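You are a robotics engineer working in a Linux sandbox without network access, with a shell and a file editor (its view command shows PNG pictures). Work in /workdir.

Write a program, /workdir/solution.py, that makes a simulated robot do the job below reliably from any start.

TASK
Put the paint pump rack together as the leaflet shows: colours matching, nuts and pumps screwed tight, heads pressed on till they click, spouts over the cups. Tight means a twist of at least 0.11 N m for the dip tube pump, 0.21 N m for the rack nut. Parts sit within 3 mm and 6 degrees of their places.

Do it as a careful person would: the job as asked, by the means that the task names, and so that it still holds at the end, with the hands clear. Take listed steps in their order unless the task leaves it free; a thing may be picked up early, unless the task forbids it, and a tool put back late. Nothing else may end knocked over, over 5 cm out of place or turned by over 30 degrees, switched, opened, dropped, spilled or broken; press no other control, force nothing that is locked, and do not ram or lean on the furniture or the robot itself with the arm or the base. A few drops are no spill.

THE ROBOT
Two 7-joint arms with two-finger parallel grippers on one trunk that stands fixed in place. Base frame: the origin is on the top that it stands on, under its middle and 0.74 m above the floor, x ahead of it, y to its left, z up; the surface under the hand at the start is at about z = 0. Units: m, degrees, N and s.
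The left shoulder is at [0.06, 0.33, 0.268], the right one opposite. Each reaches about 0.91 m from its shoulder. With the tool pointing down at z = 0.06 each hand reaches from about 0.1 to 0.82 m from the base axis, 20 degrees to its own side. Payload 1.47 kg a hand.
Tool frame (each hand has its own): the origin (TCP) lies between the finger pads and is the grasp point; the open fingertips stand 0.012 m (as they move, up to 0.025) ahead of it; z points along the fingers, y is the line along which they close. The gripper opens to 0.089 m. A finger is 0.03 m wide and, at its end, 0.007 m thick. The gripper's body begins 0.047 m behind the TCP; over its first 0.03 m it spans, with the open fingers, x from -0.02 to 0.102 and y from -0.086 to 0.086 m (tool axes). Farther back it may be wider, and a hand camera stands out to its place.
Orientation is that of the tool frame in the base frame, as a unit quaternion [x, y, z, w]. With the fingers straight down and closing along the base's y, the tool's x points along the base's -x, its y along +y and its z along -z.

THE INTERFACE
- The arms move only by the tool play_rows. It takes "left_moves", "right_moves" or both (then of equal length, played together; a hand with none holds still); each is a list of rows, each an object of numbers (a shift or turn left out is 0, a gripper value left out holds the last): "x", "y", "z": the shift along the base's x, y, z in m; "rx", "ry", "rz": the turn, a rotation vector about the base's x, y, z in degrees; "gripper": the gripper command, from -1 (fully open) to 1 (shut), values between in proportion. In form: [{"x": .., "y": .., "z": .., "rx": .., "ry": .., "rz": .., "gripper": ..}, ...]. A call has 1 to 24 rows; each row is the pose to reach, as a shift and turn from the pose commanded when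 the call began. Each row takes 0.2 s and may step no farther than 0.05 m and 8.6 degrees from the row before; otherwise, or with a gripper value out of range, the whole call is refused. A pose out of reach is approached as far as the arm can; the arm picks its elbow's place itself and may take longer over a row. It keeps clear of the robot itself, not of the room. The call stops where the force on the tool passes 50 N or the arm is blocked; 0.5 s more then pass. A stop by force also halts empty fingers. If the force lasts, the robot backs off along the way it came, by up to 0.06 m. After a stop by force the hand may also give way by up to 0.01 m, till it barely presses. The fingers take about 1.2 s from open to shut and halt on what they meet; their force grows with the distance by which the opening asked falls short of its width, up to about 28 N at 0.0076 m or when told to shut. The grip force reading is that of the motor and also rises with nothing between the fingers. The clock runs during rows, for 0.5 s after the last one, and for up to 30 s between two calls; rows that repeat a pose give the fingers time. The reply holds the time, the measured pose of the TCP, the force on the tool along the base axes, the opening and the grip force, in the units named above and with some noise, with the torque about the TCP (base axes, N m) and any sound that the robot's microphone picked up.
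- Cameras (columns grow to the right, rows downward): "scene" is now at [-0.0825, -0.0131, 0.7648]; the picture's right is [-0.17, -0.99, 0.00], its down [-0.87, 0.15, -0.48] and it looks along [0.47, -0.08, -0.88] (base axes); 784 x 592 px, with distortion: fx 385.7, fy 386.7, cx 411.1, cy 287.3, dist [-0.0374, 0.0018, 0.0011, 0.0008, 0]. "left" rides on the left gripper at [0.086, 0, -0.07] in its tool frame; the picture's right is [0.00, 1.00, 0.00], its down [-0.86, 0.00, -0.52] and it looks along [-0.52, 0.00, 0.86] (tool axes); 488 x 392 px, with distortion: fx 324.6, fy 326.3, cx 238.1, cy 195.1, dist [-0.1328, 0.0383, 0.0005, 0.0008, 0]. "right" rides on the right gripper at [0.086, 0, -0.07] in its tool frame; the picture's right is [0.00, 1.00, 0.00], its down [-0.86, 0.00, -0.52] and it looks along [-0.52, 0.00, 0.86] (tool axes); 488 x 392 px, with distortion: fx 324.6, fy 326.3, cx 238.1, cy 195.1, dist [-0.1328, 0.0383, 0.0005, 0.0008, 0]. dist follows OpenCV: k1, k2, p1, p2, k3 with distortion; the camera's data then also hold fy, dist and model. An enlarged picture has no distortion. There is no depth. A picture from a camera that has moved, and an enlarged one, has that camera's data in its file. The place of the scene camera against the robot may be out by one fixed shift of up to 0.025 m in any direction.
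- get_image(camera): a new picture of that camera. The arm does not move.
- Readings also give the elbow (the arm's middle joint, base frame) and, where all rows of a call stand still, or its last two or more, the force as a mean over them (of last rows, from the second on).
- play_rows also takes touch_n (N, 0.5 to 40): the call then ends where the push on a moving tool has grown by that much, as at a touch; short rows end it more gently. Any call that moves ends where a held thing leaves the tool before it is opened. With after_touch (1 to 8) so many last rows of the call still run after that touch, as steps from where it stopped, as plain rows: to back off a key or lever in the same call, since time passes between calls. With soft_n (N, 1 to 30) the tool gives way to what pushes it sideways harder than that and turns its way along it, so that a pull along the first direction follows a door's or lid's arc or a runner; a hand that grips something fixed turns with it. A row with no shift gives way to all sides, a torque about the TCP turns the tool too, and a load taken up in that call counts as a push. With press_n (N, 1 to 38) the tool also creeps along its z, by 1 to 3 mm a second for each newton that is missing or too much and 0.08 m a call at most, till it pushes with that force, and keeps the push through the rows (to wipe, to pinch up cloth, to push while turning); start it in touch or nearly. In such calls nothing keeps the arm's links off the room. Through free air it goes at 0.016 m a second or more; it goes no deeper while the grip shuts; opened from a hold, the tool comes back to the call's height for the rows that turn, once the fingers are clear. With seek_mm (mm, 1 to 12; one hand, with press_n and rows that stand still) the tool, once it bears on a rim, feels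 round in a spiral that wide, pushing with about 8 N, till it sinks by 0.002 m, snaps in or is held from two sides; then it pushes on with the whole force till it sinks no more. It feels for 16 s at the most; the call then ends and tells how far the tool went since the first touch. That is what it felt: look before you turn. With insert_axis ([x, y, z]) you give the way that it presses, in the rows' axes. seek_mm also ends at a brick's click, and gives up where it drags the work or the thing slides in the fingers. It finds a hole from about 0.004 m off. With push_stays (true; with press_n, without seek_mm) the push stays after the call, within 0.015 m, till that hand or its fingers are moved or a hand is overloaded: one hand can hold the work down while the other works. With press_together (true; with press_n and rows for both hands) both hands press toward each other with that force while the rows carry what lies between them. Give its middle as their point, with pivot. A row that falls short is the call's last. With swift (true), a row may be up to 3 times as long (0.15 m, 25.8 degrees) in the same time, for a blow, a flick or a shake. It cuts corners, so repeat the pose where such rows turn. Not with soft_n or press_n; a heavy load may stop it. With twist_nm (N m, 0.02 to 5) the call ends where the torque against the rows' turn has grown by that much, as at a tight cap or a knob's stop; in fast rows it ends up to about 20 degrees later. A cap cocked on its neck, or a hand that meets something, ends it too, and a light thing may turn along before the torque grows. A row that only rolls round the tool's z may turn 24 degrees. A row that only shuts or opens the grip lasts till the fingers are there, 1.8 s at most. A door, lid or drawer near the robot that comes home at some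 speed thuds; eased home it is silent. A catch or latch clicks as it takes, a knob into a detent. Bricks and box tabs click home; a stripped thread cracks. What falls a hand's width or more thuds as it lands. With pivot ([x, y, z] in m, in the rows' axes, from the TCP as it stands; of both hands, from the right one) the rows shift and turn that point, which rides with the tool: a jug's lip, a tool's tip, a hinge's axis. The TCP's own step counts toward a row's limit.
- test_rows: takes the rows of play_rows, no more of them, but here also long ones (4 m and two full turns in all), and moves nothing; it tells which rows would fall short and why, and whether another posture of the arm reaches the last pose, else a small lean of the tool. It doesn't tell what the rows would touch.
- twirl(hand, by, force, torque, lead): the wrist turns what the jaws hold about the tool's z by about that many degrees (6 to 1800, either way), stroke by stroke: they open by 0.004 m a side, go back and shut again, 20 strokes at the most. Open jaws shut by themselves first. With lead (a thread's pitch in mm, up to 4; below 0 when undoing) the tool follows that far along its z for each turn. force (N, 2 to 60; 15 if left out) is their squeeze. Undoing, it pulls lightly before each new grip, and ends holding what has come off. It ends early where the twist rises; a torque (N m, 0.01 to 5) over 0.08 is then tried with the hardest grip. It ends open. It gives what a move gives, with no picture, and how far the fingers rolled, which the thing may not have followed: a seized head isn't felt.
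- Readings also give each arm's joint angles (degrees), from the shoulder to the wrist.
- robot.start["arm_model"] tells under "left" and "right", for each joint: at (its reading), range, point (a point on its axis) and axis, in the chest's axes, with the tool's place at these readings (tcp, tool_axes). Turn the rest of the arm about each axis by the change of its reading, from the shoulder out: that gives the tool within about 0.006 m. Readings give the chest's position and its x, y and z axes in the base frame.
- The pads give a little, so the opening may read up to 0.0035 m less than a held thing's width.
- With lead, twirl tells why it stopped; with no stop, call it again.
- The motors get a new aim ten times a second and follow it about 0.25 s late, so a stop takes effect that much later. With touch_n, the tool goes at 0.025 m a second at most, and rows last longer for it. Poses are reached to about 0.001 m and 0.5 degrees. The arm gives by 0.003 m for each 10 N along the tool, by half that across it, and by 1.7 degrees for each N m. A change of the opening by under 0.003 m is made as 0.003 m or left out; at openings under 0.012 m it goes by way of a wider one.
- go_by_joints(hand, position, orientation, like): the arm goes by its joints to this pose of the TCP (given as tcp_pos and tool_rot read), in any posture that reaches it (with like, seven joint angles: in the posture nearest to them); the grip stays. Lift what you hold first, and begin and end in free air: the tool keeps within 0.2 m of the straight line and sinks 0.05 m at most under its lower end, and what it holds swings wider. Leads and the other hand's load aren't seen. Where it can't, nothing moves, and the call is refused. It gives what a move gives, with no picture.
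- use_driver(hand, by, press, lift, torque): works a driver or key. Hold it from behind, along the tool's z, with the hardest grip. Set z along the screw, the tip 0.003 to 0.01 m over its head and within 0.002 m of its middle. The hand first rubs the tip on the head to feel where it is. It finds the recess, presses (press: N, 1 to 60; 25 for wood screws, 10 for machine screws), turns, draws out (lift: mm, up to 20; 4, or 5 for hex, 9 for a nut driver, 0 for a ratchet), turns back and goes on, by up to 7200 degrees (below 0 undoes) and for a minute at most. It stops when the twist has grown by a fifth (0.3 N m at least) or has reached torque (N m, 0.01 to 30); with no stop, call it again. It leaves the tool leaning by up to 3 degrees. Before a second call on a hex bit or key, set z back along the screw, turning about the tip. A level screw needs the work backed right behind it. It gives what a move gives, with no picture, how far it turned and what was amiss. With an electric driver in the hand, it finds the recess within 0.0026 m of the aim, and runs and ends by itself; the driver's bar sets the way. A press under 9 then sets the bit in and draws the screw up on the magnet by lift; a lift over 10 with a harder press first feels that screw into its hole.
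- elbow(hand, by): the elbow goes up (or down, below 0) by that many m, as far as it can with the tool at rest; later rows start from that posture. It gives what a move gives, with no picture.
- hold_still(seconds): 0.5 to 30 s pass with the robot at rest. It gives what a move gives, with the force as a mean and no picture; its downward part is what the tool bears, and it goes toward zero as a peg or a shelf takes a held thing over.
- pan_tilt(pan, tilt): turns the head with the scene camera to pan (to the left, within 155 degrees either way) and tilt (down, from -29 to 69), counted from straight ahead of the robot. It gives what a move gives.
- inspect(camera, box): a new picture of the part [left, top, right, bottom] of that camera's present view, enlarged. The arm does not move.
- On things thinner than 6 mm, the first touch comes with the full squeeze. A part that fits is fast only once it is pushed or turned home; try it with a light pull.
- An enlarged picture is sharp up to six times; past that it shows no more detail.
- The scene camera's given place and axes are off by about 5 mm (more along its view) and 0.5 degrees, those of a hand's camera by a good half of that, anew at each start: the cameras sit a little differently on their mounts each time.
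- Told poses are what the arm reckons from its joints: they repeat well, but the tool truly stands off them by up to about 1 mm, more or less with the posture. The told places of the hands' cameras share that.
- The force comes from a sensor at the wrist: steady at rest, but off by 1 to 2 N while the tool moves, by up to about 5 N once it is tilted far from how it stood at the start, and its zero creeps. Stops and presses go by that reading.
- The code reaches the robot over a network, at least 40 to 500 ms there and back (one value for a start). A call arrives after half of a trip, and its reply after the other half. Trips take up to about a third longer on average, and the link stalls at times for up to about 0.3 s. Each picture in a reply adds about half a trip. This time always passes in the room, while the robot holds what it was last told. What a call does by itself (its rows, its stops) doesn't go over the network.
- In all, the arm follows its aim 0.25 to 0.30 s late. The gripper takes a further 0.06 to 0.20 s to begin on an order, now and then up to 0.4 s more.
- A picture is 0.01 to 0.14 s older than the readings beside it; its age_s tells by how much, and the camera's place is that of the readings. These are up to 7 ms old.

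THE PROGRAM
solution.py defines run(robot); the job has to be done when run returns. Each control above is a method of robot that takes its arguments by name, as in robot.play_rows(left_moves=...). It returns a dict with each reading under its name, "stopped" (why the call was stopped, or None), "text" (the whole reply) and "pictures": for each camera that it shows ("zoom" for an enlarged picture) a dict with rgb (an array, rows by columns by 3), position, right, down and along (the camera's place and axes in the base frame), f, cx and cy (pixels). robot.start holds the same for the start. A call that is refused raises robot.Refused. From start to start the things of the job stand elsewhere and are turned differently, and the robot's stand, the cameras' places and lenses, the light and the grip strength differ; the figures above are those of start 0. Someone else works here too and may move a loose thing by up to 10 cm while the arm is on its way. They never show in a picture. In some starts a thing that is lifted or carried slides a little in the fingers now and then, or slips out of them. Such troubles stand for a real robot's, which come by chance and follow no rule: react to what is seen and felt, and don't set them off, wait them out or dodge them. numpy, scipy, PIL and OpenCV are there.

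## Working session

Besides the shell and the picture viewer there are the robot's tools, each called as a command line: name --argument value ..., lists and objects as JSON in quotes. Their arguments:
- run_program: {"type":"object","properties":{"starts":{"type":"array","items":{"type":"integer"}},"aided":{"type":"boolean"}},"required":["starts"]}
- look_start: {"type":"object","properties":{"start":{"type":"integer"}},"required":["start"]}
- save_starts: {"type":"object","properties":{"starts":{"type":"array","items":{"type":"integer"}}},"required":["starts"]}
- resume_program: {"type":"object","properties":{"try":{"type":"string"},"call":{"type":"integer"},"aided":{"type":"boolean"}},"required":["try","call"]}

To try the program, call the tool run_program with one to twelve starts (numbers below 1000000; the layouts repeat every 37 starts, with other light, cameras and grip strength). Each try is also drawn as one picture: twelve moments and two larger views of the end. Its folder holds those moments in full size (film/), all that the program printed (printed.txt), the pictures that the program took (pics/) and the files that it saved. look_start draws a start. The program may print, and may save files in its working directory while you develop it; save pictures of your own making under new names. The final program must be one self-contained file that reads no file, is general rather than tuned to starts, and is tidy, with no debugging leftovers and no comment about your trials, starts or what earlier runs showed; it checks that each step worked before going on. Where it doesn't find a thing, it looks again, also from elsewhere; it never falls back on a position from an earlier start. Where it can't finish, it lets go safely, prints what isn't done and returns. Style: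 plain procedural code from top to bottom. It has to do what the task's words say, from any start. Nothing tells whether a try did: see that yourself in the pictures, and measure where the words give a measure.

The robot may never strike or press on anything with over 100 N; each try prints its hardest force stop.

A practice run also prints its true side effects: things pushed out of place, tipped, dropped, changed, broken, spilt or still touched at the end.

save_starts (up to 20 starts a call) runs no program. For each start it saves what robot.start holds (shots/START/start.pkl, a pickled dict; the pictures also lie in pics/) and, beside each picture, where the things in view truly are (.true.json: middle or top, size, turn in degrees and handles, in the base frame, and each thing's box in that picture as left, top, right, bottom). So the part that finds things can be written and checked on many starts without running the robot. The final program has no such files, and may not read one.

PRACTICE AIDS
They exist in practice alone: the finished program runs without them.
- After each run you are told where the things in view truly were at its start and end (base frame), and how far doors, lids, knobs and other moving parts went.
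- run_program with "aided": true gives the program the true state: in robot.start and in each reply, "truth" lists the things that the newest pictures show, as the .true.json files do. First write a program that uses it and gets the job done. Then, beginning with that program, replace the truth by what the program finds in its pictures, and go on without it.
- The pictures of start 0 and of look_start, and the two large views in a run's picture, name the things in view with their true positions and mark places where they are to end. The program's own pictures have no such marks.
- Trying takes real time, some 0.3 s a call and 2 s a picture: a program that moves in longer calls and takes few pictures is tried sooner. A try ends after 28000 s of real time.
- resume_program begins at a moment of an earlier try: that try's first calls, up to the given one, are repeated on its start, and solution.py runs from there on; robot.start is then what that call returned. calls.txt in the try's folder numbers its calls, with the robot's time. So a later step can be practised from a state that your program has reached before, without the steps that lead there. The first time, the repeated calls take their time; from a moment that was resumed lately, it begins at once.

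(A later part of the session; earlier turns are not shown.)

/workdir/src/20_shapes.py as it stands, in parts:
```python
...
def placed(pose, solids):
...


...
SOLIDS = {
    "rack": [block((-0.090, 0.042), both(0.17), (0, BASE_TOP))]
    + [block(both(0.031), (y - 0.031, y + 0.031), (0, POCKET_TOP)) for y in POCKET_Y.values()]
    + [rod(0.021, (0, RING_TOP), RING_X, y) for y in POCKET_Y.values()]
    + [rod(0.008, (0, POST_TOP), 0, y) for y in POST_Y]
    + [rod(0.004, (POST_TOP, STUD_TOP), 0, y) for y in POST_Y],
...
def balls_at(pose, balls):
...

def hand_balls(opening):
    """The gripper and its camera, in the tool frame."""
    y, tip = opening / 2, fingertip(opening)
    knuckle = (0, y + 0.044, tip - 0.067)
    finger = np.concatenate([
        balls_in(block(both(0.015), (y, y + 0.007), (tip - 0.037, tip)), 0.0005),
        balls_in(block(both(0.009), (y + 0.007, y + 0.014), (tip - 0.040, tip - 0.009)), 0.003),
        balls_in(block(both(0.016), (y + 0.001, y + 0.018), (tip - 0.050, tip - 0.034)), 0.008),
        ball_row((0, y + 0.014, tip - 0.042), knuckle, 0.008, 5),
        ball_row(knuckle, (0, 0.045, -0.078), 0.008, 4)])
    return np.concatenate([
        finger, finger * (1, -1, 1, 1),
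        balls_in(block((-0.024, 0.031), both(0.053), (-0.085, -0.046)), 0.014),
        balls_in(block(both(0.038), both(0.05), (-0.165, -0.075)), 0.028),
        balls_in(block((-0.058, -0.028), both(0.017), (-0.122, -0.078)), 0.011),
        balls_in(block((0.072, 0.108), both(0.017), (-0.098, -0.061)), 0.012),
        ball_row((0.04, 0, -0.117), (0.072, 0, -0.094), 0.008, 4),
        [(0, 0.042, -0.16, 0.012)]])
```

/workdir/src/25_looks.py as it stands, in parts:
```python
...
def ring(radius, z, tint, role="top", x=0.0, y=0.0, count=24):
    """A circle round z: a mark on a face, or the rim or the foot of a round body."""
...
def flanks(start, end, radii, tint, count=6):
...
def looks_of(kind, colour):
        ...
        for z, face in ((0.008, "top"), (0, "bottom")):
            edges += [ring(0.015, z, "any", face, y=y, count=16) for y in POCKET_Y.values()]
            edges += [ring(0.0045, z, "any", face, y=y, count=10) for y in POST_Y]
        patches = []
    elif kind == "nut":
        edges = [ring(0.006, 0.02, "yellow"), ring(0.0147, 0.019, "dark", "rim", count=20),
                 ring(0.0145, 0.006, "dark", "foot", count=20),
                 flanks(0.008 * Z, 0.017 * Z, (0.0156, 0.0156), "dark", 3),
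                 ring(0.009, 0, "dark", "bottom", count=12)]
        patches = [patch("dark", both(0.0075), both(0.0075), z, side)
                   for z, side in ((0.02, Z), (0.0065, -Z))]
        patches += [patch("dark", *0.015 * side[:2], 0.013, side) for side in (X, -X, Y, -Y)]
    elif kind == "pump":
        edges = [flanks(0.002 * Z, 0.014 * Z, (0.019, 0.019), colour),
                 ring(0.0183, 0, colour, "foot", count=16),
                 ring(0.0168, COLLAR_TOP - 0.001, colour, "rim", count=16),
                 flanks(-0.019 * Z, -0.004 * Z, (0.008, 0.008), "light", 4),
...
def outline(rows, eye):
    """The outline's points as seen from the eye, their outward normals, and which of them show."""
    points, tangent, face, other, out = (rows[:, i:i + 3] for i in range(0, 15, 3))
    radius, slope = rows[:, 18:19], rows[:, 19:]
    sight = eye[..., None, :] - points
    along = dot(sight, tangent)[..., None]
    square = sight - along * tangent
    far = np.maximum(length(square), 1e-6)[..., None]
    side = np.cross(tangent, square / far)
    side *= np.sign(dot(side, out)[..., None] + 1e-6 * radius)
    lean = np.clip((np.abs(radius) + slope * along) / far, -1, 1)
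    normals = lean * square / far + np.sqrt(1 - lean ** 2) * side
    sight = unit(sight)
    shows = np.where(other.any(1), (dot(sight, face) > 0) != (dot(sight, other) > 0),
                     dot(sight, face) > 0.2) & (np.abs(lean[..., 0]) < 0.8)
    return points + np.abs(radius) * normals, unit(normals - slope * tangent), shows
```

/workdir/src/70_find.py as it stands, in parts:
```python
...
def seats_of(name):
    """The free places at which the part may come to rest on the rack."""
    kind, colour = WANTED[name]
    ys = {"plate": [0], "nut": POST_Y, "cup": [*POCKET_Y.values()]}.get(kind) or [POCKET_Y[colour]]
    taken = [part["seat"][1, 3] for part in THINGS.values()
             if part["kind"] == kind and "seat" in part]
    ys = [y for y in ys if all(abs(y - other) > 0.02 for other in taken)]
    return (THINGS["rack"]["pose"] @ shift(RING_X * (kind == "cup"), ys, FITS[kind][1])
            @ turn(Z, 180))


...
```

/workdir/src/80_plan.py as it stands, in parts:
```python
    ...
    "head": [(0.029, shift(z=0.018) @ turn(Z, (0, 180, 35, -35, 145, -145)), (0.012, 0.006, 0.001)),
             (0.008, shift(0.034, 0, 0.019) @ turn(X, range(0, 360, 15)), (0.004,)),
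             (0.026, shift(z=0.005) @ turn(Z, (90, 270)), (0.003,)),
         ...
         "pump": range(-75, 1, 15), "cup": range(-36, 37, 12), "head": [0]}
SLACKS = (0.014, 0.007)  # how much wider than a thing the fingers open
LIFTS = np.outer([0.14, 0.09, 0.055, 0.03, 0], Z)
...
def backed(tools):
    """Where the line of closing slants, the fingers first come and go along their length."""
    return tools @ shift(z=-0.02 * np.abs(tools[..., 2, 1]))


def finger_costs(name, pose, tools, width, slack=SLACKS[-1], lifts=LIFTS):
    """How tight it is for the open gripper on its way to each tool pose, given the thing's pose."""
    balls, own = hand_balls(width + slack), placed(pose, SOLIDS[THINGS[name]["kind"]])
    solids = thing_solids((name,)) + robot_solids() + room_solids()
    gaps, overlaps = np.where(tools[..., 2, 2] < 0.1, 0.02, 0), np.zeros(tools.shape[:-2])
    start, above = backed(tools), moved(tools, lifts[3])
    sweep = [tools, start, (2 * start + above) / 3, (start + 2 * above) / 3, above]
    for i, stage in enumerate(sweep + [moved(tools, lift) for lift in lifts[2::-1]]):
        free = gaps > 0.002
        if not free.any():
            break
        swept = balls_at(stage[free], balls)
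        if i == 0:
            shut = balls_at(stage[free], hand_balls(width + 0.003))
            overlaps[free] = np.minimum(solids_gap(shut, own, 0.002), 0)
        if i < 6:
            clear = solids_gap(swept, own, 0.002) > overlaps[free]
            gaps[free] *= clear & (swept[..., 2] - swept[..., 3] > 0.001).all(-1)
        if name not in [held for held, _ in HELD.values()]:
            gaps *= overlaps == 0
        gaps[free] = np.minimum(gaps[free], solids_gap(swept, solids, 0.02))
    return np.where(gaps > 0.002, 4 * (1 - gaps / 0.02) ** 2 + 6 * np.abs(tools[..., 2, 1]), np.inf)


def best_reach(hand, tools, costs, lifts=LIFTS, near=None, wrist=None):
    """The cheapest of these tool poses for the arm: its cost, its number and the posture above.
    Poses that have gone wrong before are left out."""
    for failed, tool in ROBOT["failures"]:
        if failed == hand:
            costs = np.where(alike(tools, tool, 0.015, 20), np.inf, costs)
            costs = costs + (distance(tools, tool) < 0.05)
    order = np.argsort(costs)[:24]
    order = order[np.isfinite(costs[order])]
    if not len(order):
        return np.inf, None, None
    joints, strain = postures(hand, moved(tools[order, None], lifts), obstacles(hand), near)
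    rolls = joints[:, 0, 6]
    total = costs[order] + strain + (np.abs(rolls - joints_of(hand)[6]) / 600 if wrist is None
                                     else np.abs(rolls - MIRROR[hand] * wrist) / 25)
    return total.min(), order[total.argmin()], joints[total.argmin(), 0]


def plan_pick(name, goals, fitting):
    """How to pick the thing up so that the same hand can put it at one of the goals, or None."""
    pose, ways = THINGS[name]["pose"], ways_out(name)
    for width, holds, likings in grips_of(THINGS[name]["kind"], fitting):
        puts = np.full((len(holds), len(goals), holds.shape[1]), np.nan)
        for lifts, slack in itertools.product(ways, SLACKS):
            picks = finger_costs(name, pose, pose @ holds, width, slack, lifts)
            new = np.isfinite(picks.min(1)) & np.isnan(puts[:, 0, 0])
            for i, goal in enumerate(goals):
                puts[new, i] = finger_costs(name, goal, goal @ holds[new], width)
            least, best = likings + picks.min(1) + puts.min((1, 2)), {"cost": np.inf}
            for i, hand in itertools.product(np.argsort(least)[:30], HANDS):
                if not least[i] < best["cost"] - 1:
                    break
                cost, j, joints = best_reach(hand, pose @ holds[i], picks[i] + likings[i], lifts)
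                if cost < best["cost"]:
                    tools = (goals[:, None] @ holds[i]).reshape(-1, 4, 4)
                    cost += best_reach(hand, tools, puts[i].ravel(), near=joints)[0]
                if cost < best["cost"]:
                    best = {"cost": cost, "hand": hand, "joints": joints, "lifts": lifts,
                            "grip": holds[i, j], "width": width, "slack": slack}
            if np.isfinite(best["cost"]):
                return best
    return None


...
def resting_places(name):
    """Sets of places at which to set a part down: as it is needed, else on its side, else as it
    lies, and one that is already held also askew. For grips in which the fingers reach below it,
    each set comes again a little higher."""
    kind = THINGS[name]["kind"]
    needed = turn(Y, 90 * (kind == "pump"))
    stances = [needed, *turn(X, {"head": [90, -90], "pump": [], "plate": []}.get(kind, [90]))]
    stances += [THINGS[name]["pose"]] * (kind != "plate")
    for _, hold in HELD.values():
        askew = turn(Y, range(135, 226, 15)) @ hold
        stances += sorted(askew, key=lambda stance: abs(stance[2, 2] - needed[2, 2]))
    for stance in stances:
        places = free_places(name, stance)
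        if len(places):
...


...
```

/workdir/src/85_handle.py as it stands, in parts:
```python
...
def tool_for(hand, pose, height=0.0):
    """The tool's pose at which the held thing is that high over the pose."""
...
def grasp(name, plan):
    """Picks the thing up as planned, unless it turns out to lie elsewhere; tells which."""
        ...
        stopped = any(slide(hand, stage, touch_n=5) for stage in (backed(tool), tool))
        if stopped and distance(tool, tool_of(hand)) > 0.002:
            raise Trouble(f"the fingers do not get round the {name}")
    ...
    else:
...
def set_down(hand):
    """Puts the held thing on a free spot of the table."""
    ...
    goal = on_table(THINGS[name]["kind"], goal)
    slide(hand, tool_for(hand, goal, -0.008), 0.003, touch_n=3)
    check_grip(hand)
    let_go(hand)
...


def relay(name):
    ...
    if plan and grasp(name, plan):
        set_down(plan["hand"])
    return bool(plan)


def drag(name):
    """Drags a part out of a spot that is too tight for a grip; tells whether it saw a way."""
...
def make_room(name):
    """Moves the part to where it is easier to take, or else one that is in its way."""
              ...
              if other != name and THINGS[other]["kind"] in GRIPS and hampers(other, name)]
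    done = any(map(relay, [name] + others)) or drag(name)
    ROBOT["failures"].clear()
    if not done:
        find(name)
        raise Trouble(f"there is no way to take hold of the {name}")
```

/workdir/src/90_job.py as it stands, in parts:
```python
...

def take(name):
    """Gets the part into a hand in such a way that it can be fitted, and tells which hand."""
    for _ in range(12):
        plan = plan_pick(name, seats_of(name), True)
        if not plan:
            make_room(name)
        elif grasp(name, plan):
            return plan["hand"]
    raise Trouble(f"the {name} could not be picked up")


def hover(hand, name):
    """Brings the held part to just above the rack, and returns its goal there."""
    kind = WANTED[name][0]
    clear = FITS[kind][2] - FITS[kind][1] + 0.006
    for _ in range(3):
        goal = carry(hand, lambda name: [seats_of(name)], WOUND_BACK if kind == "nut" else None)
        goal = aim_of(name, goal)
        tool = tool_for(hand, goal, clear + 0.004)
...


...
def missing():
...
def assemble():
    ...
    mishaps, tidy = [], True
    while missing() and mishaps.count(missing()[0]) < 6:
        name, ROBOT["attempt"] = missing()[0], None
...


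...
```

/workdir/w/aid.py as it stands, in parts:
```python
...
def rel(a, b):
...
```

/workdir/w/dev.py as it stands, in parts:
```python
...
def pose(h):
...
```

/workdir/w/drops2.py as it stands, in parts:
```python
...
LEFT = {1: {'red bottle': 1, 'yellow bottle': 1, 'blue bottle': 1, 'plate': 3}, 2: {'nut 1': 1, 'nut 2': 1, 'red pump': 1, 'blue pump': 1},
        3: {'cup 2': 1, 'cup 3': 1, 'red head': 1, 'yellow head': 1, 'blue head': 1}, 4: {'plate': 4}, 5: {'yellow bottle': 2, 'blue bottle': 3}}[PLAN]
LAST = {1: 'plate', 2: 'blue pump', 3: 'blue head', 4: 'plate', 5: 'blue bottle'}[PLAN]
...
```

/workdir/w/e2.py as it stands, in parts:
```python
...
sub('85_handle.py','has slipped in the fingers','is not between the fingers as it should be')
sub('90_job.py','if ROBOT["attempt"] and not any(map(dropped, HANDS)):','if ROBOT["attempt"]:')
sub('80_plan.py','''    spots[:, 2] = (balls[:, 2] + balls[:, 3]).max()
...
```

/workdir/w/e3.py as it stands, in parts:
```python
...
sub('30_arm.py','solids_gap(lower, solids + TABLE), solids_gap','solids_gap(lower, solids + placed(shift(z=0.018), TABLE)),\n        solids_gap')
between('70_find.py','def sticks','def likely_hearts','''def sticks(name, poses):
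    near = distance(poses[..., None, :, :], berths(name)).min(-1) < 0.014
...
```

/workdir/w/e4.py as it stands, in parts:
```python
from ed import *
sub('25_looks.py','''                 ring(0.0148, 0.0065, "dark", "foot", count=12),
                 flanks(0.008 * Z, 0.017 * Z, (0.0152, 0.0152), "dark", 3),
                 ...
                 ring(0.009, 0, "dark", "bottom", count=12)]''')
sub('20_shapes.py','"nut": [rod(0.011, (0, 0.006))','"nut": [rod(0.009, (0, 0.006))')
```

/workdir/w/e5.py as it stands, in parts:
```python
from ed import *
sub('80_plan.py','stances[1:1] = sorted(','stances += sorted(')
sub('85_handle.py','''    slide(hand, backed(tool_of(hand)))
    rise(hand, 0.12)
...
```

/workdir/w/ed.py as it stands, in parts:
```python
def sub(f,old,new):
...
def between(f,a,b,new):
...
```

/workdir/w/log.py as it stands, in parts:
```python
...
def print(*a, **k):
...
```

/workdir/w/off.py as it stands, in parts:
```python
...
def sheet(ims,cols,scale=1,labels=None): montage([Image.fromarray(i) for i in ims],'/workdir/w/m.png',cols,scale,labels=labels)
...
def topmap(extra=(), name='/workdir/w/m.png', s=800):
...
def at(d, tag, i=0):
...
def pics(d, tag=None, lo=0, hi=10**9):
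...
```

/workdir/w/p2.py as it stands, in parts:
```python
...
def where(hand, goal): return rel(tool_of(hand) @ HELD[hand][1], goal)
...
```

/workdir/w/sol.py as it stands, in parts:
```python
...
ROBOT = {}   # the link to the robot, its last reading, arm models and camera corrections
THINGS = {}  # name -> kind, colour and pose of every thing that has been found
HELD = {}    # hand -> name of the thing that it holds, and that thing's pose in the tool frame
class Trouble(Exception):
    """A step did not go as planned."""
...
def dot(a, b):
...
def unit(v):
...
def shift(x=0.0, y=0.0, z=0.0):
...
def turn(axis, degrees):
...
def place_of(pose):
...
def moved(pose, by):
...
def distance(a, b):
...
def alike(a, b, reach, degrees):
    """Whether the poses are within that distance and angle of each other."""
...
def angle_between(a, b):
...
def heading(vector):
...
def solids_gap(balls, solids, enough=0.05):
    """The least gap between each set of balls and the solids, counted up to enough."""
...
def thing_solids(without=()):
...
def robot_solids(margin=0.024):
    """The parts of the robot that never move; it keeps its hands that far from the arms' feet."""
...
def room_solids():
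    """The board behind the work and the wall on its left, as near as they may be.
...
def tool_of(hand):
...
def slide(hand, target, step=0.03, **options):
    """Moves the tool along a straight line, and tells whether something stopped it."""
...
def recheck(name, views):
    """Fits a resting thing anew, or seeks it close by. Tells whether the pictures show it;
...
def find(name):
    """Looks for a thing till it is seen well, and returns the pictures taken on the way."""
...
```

View /workdir/w/m.png

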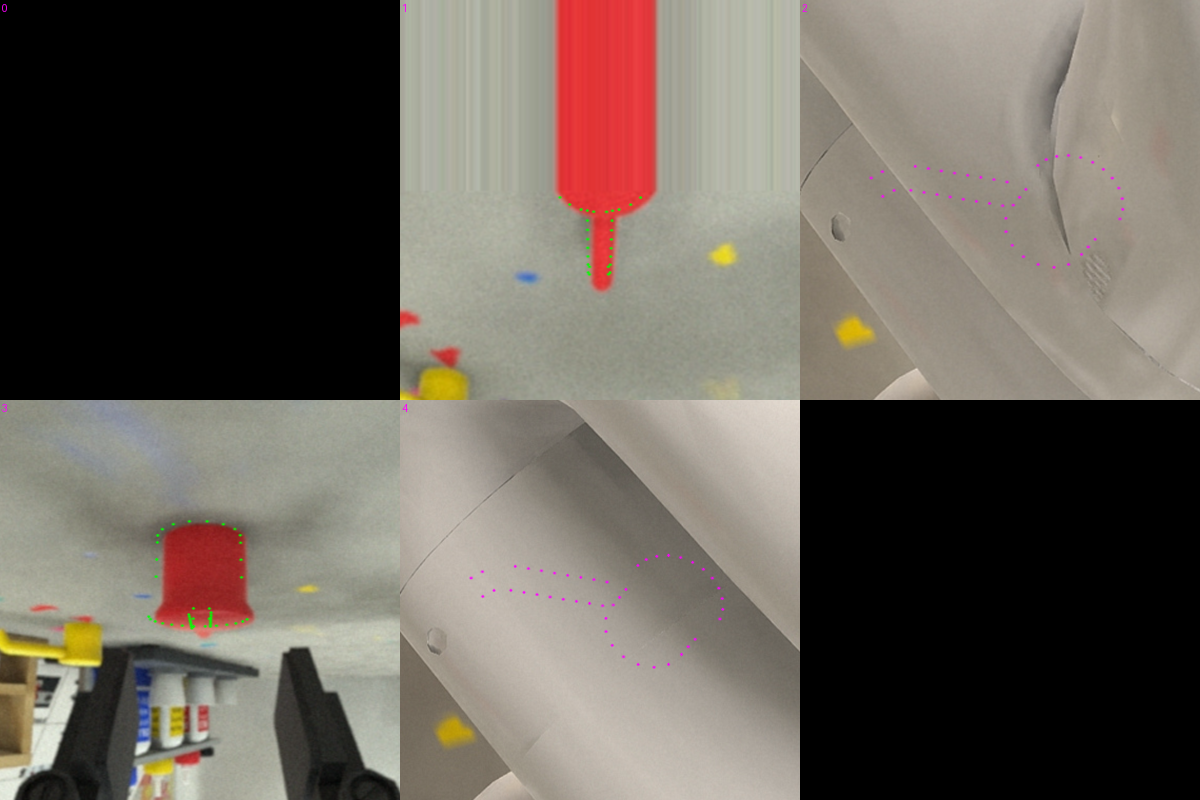

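```bash
cd /workdir/w; cat > e6.py <<'E'
from ed import *
sub('25_looks.py','''    sight = unit(sight)
    shows = np.where(other.any(1), (dot(sight, face) > 0) != (dot(sight, other) > 0),
                     dot(sight, face) > 0.2) & (np.abs(lean[..., 0]) < 0.8)
''','''    sight = unit(sight)
    shows = np.where(other.any(1), (dot(sight, face) > 0) != (dot(sight, other) > 0),
                     dot(sight, face) > 0.2) & (np.abs(lean[..., 0]) < 0.8)
    shows &= (radius[:, 0] == 0) | (np.abs(dot(sight, tangent)) < 0.93)
''')
sub('25_looks.py','''                 ring(0.009, 0, "dark", "bottom", count=12)]''','''                 flanks(0.001 * Z, 0.003 * Z, (0.009, 0.009), "dark", 2),
                 ring(0.009, 0, "dark", "foot", count=12)]''')
sub('70_find.py','''    taken = [part["seat"][1, 3] for part in THINGS.values()
             if part["kind"] == kind and "seat" in part]''','''    taken = [part["seat"][1, 3] for other, part in THINGS.items()
             if part["kind"] == kind and "seat" in part and other != name]''')
sub('80_plan.py','shift(z=-0.02 * np.abs(tools[..., 2, 1]))','shift(z=-0.035 * np.abs(tools[..., 2, 1]))')
sub('80_plan.py','''            picks = finger_costs(name, pose, pose @ holds, width, slack, lifts)
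''','''            picks = finger_costs(name, pose, pose @ holds, width, slack, lifts)
            picks[np.abs((pose @ holds)[..., 2, 1]) > STEEPEST] = np.inf
''')
sub('80_plan.py','''SLACKS = (''','''# The tilts at which a part is set down if it cannot be stood up at once. A head that is let go
# at a small one rights itself.
TILTS = {"head": (22, -22, 90, -90), "pump": (), "plate": ()}
STEEPEST = 0.4  # the sine of the greatest slant at which the fingers shut on a thing
SLACKS = (''')
sub('80_plan.py','''*turn(X, {"head": [90, -90], "pump": [], "plate": []}.get(kind, [90]))]''','''*turn(X, TILTS.get(kind, [90]))]''')
sub('85_handle.py','''        if stopped and distance(tool, tool_of(hand)) > 0.002:''','''        if distance(tool, tool_of(hand)) > (0.002 if stopped else 0.004):''')
sub('85_handle.py','''        set_down(plan["hand"])
    return bool(plan)''','''        set_down(plan["hand"])
        ROBOT["failures"].clear()
    return bool(plan)''')
sub('85_handle.py','''    done = any(map(relay, [name] + others)) or drag(name)
    ROBOT["failures"].clear()
    if not done:
        find(name)''','''    if not (any(map(relay, [name] + others)) or drag(name)):
        ROBOT["failures"].clear()
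        find(name)''')
between('90_job.py','def take(name)','def hover','''def take(name):
    """Gets the part into a hand in such a way that it can be fitted, and tells which hand.
    Coming to the same place twice without getting on counts as a failure."""
    tried = []
    for _ in range(12):
        plan = plan_pick(name, seats_of(name), True)
        if not plan:
            make_room(name)
        elif grasp(name, plan):
            return plan["hand"]
        hand, tool = ROBOT["attempt"]
        if any(hand == other and alike(tool, earlier, 0.015, 20) for other, earlier in tried):
            ROBOT["failures"].append((hand, tool))
        tried.append((hand, tool))
    raise Trouble(f"the {name} could not be picked up")


''')
sub('90_job.py','mishaps.count(missing()[0]) < 6','mishaps.count(missing()[0]) < 10')
E
python3 e6.py; python3 build.py aid.py log.py; cat > t9.py <<'E'
exec(open('off.py').read())
import time
at('041_start3012','red_head',0)
name='red head'; P=THINGS[name]['pose']
V=pics('041_start3012',None,695,712)
print(recheck(name,V[1:3]),rel(THINGS[name]['pose'],P)); print(recheck(name,V[3:5]),rel(THINGS[name]['pose'],P))
for d,tag,i in (('041_start3012','red_head',3),('041_start3012','red_head',4),('041_start3012','red_head',5),('041_start3011','yellow_head',1),('041_start3011','yellow_head',2),('041_start3011','yellow_head',3),('041_start3011','yellow_head',5),('041_start3015','red_head',1),('041_start3015','red_head',2),('040_start100','red_head',1)):
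    f=at(d,tag,i); name=tag.replace('_',' '); t=time.time(); ROBOT['failures']=[]; P=THINGS[name]['pose']
    for goals in resting_places(name):
        p=plan_pick(name,goals,False)
        if p: break
    T=P@p['grip']
    print(f[14:],P[2,:3].round(2),'-> z %.3f tilt %.0f'%(goals[0][2,3],angle_between(goals[0][:3,2],Z)),p['hand'],'cost %.1f'%p['cost'],p['width'],p['slack'],'tool z',T[2,:3].round(2),'t %.0f'%(time.time()-t))
E
python3 t9.py
```

```text
2407 lines
Still running in the background as job /tmp/bash_jobs.1000/94ae111d48a7 (pid 8926).
```

```bash
cat /tmp/bash_jobs.1000/94ae111d48a7/stdout /tmp/bash_jobs.1000/94ae111d48a7/stderr; top -bn1 | head -12
```

```text
2407 lines
top - 00:19:03 up 14:58,  0 users,  load average: 2.07, 1.73, 1.17
Tasks: 82 total, 2 running, 80 sleep, 0 d-sleep, 0 stopped, 0 zombie
%Cpu(s): 47.6 us,  2.4 sy,  0.0 ni, 47.6 id,  2.4 wa,  0.0 hi,  0.0 si,  0.0 st 
MiB Mem :   3984.7 total,   3343.4 free,    514.2 used,    376.2 buff/cache     
MiB Swap:      0.0 total,      0.0 free,      0.0 used.   3470.5 avail Mem 

  PID USER      PR  NI    VIRT    RES    SHR S  %CPU  %MEM     TIME+ COMMAND
 8932 agent     20   0  586988 196520  52348 R  93.9   4.8  16:50.12 python3.13
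    1 root      10 -10   66516  13972   9900 S   4.9   0.3   3:26.59 process_a+
 6410 root      20   0       0      0      0 I   4.9   0.0   1:51.87 kdamond.0
    2 root      20   0       0      0      0 S   0.0   0.0   0:00.01 kthreadd
    3 root      20   0       0      0      0 S   0.0   0.0   0:00.00 pool_work+
```

```bash
kill -- -$(cat /tmp/bash_jobs.1000/94ae111d48a7/pid); cd /workdir/w; cat > t9.py <<'E'
exec(open('off.py').read())
import time,cProfile,pstats
at('041_start3012','red_head',0)
name='red head'; P=THINGS[name]['pose']
V=pics('041_start3012',None,695,712)
print(recheck(name,V[1:3]),rel(THINGS[name]['pose'],P)); print(recheck(name,V[3:5]),rel(THINGS[name]['pose'],P),flush=True)
f=at('041_start3012','red_head',3); ROBOT['failures']=[]; P=THINGS[name]['pose']; print(P.round(3))
pr=cProfile.Profile(); pr.enable()
for k,goals in enumerate(resting_places(name)):
    t=time.time(); p=plan_pick(name,goals,False); print(k,len(goals),p and (p['cost'],p['width']),time.time()-t,flush=True)
    if p or k>4: break
pr.disable(); pstats.Stats(pr).sort_stats('cumtime').print_stats(14)
E
timeout 500 python3 t9.py 2>&1 | cut -c1-150
```

```text
True ([2.2, 1.6, -0.0], [0.0, 0.0, -0.4])
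True ([0.5, 1.7, 0.0], [0.0, -0.0, -0.4])
[[-0.232 -0.11   0.966  0.289]
 [ 0.958  0.145  0.246 -0.012]
 [-0.167  0.983  0.072  0.012]
 [ 0.     0.     0.     1.   ]]
0 16 None 12.759164094924927
1 16 None 13.024237632751465
2 16 None 14.690309762954712
3 16 (np.float64(7.763709096729149), 0.008) 6.70260763168335
         11577949 function calls in 47.379 seconds

   Ordered by: cumulative time
   List reduced from 209 to 14 due to restriction <14>

   ncalls  tottime  percall  cumtime  percall filename:lineno(function)
        4    0.246    0.062   47.176   11.794 <string>:1610(plan_pick)
     3995    0.580    0.000   46.128    0.012 <string>:1568(finger_costs)
     3223   25.965    0.008   35.810    0.011 <string>:465(solids_gap)
   287546    6.978    0.000    6.978    0.000 {method 'reduce' of 'numpy.ufunc' objects}
     4446    0.151    0.000    5.668    0.001 <string>:224(hand_balls)
    31122    0.676    0.000    3.905    0.000 <string>:189(balls_in)
    38369    0.028    0.000    3.343    0.000 {method 'min' of 'numpy.ndarray' objects}
     6878    0.008    0.000    3.292    0.000 {method 'max' of 'numpy.ndarray' objects}
     2006    0.745    0.000    1.906    0.001 <string>:209(balls_at)
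    63530    0.404    0.000    1.880    0.000 <string>:118(block)
    84049    0.325    0.000    1.773    0.000 <string>:47(shift)
    45193    0.685    0.000    1.403    0.000 <string>:75(carried)
```

```bash
cd /workdir/w; cat > e7.py <<'E'
from ed import *
sub('20_shapes.py','def hand_balls(opening):','@functools.lru_cache(16)\ndef hand_balls(opening):')
sub('80_plan.py','turn(X, range(0, 360, 15)), (0.004,))','turn(X, range(0, 360, 10)), (0.004,))')
sub('80_plan.py','(22, -22, 90, -90)','(25, -25, 90, -90)')
between('80_plan.py','def finger_costs','def best_reach','''def sweep(tools, lifts):
    """The stages by which the gripper leaves each tool pose."""
    start, above = backed(tools), moved(tools, lifts[3])
    return [tools, start, (2 * start + above) / 3, (start + 2 * above) / 3, above,
            *(moved(tools, lift) for lift in lifts[2::-1])]


def gets_round(name, pose, tools, width, slack=SLACKS[-1], lifts=LIFTS):
    """Whether the open gripper gets to each tool pose clear of the thing itself and the table.
    A thing that is already held may seem to cut into the fingers, but must not do so any deeper."""
    own = placed(pose, SOLIDS[THINGS[name]["kind"]])
    free, overlaps = tools[..., 2, 2] < 0.1, np.zeros(tools.shape[:-2])
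    if free.any() and name in [held for held, _ in HELD.values()]:
        shut = balls_at(tools[free], hand_balls(width + 0.003))
        overlaps[free] = np.minimum(solids_gap(shut, own, 0.002), 0)
    stages = [(tools, 0.003)] + [(stage, slack) for stage in sweep(tools, lifts)[:6]]
    for stage, wider in stages:
        if free.any():
            balls = balls_at(stage[free], hand_balls(width + wider))
            free[free] = ((balls[..., 2] - balls[..., 3] > 0.001).all(-1)
                          & (solids_gap(balls, own, 0.002) >= overlaps[free]))
    return free


def finger_costs(name, pose, tools, width, slack=SLACKS[-1], lifts=LIFTS):
    """How tight it is for the open gripper on its way to each tool pose, given the thing's pose."""
    balls = hand_balls(width + slack)
    solids = thing_solids((name,)) + robot_solids() + room_solids()
    gaps = 0.02 * gets_round(name, pose, tools, width, slack, lifts)
    for stage in sweep(tools, lifts):
        free = gaps > 0.002
        if free.any():
            gaps[free] = np.minimum(gaps[free], solids_gap(balls_at(stage[free], balls), solids, 0.02))
    return np.where(gaps > 0.002, 4 * (1 - gaps / 0.02) ** 2 + 6 * np.abs(tools[..., 2, 1]), np.inf)


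''')
sub('80_plan.py','''        puts = np.full((len(holds)''','''        useful = (gets_round(name, goals[0], goals[0] @ holds, width).any(1)
                  & (np.abs((pose @ holds)[..., 2, 1]) < STEEPEST).any(1))
        holds, likings = holds[useful], likings[useful]
        puts = np.full((len(holds)''')
sub('85_handle.py','''    slide(hand, tool_for(hand, goal, -0.008), 0.003, touch_n=3)
''','''    tool = tool_for(hand, goal, -0.008)
    balls = balls_at(tool, hand_balls(THINGS[name]["width"] + SLACKS[-1]))
    slide(hand, moved(tool, max((balls[:, 3] - balls[:, 2]).max(), 0) * Z), 0.003, touch_n=3)
''')
E
python3 e7.py; python3 build.py aid.py log.py; cat > t9.py <<'E'
exec(open('off.py').read())
import time
for d,tag,i in (('041_start3012','red_head',3),('041_start3012','red_head',4),('041_start3012','red_head',5),('041_start3011','yellow_head',1),('041_start3011','yellow_head',2),('041_start3011','yellow_head',3),('041_start3011','yellow_head',5),('041_start3015','red_head',1),('041_start3015','red_head',2),('040_start100','red_head',1)):
    f=at(d,tag,i); name=tag.replace('_',' '); t=time.time(); ROBOT['failures']=[]; P=THINGS[name]['pose']; p=None
    for goals in resting_places(name):
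        p=plan_pick(name,goals,False)
        if p: break
    if not p: print(f,'none',flush=True); continue
    T=P@p['grip']
    print(f[14:],P[2,:].round(3),'-> z %.3f tilt %.0f'%(goals[0][2,3],angle_between(goals[0][:3,2],Z)),p['hand'],'cost %.1f'%p['cost'],p['width'],p['slack'],'tool z',T[2,:3].round(2),'t %.0f'%(time.time()-t),flush=True)
E
timeout 550 python3 t9.py
```

```text
2425 lines
041_start3012/state_red_head_1023.pkl [-0.167  0.983  0.072  0.012] -> z 0.002 tilt 25 right cost 9.5 0.008 0.014 tool z [ 0.35 -0.1  -0.93] t 2
041_start3012/state_red_head_1398.pkl [-0.155  0.979  0.134  0.01 ] -> z 0.002 tilt 25 right cost 6.2 0.008 0.014 tool z [ 0.11 -0.04 -0.99] t 2
041_start3012/state_red_head_1458.pkl [-0.163 -0.985  0.056  0.012] -> z 0.020 tilt 25 left cost 7.0 0.008 0.014 tool z [-0.1   0.06 -0.99] t 5
041_start3011/state_yellow_head_911.pkl [-0.009  0.005 -1.     0.026] -> z 0.033 tilt 90 left cost 9.1 0.026 0.014 tool z [-0.26 -0.01 -0.96] t 8
041_start3011/state_yellow_head_963.pkl [-0.231 -0.971  0.061  0.011] -> z 0.015 tilt 90 left cost 4.0 0.026 0.014 tool z [-0.54  0.23 -0.81] t 7
041_start3011/state_yellow_head_1247.pkl [-0.158 -0.983  0.089  0.01 ] -> z 0.015 tilt 90 right cost 3.4 0.026 0.014 tool z [-0.17 -0.16 -0.97] t 8
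041_start3011/state_yellow_head_1356.pkl [-0.16   0.983  0.091  0.011] -> z 0.002 tilt 25 right cost 9.1 0.008 0.007 tool z [ 0.35 -0.08 -0.93] t 3
041_start3015/state_red_head_865.pkl [-0.165  0.983  0.085  0.014] -> z 0.015 tilt 90 left cost 5.4 0.027 0.007 tool z [-0.09 -0.08 -0.99] t 5
041_start3015/state_red_head_977.pkl [-0.215  0.975  0.061  0.012] -> z 0.015 tilt 90 right cost 3.7 0.026 0.014 tool z [-0.43  0.21 -0.87] t 7
040_start100/state_red_head_715.pkl [-0.17   0.982  0.085  0.013] -> z 0.002 tilt 25 left cost 9.8 0.008 0.014 tool z [-0.09  0.09 -0.99] t 2
```

```bash
cd /workdir/w; cat > t9.py <<'E'
exec(open('off.py').read())
import time
LY=np.array([shift(z=0.013) @ turn(Y, 9.6) @ turn(X, side * 85.4) for side in (1, -1)]); print(LY[:,2])
ims=[]
for d,tag,i in (('041_start3012','red_head',3),('041_start3012','red_head',4),('041_start3012','red_head',5),('041_start3011','yellow_head',2),('041_start3011','yellow_head',3),('041_start3011','yellow_head',5),('041_start3015','red_head',1),('041_start3015','red_head',2),('040_start100','red_head',1)):
    f=at(d,tag,i); name=tag.replace('_',' '); t=time.time(); ROBOT['failures']=[]; P=THINGS[name]['pose']; p=None
    R=shift(*place_of(P)[:2])@turn(Z,heading(P[:3,0]))@LY; P=THINGS[name]['pose']=R[int(P[2,1]<0)]
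    for goals in resting_places(name):
        p=plan_pick(name,goals,False)
        if p: break
    if not p: print(f,'none',flush=True); continue
    T=P@p['grip']
    print(f[14:],place_of(P).round(3),'-> z %.3f tilt %.0f'%(goals[0][2,3],angle_between(goals[0][:3,2],Z)),p['hand'],'cost %.1f'%p['cost'],p['width'],p['slack'],'tool z',T[2,:3].round(2),'t %.0f'%(time.time()-t),flush=True)
    ims.append(topmap(s=300)[...,::-1])
sheet(ims,3)
E
timeout 550 python3 t9.py
```

```text
[[-0.1668  0.9828  0.0791  0.013 ]
 [-0.1668 -0.9828  0.0791  0.013 ]]
041_start3012/state_red_head_1023.pkl [ 0.289 -0.012  0.013] -> z 0.002 tilt 25 left cost 6.7 0.008 0.014 tool z [-0.09  0.09 -0.99] t 3
041_start3012/state_red_head_1398.pkl [0.207 0.011 0.013] -> z 0.002 tilt 25 right cost 6.6 0.008 0.014 tool z [ 0.09 -0.09 -0.99] t 3
041_start3012/state_red_head_1458.pkl [ 0.189 -0.137  0.013] -> z 0.002 tilt 25 left cost 6.6 0.008 0.014 tool z [-0.09 -0.09 -0.99] t 5
041_start3011/state_yellow_head_963.pkl [ 0.189 -0.02   0.013] -> z 0.002 tilt 25 left cost 6.9 0.008 0.014 tool z [-0.09 -0.09 -0.99] t 5
041_start3011/state_yellow_head_1247.pkl [ 0.182 -0.143  0.013] -> z 0.002 tilt 25 left cost 6.4 0.008 0.014 tool z [-0.09 -0.09 -0.99] t 5
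041_start3011/state_yellow_head_1356.pkl [ 0.196 -0.001  0.013] -> z 0.002 tilt 25 right cost 7.1 0.008 0.014 tool z [ 0.09 -0.09 -0.99] t 3
041_start3015/state_red_head_865.pkl [ 0.193 -0.125  0.013] -> z 0.015 tilt 90 left cost 5.4 0.027 0.007 tool z [-0.09 -0.08 -0.99] t 5
041_start3015/state_red_head_977.pkl [0.229 0.073 0.013] -> z 0.002 tilt 25 left cost 6.5 0.008 0.014 tool z [-0.09  0.09 -0.99] t 3
040_start100/state_red_head_715.pkl [ 0.312 -0.248  0.013] -> z 0.002 tilt 25 left cost 9.8 0.008 0.014 tool z [-0.09  0.09 -0.99] t 3
```

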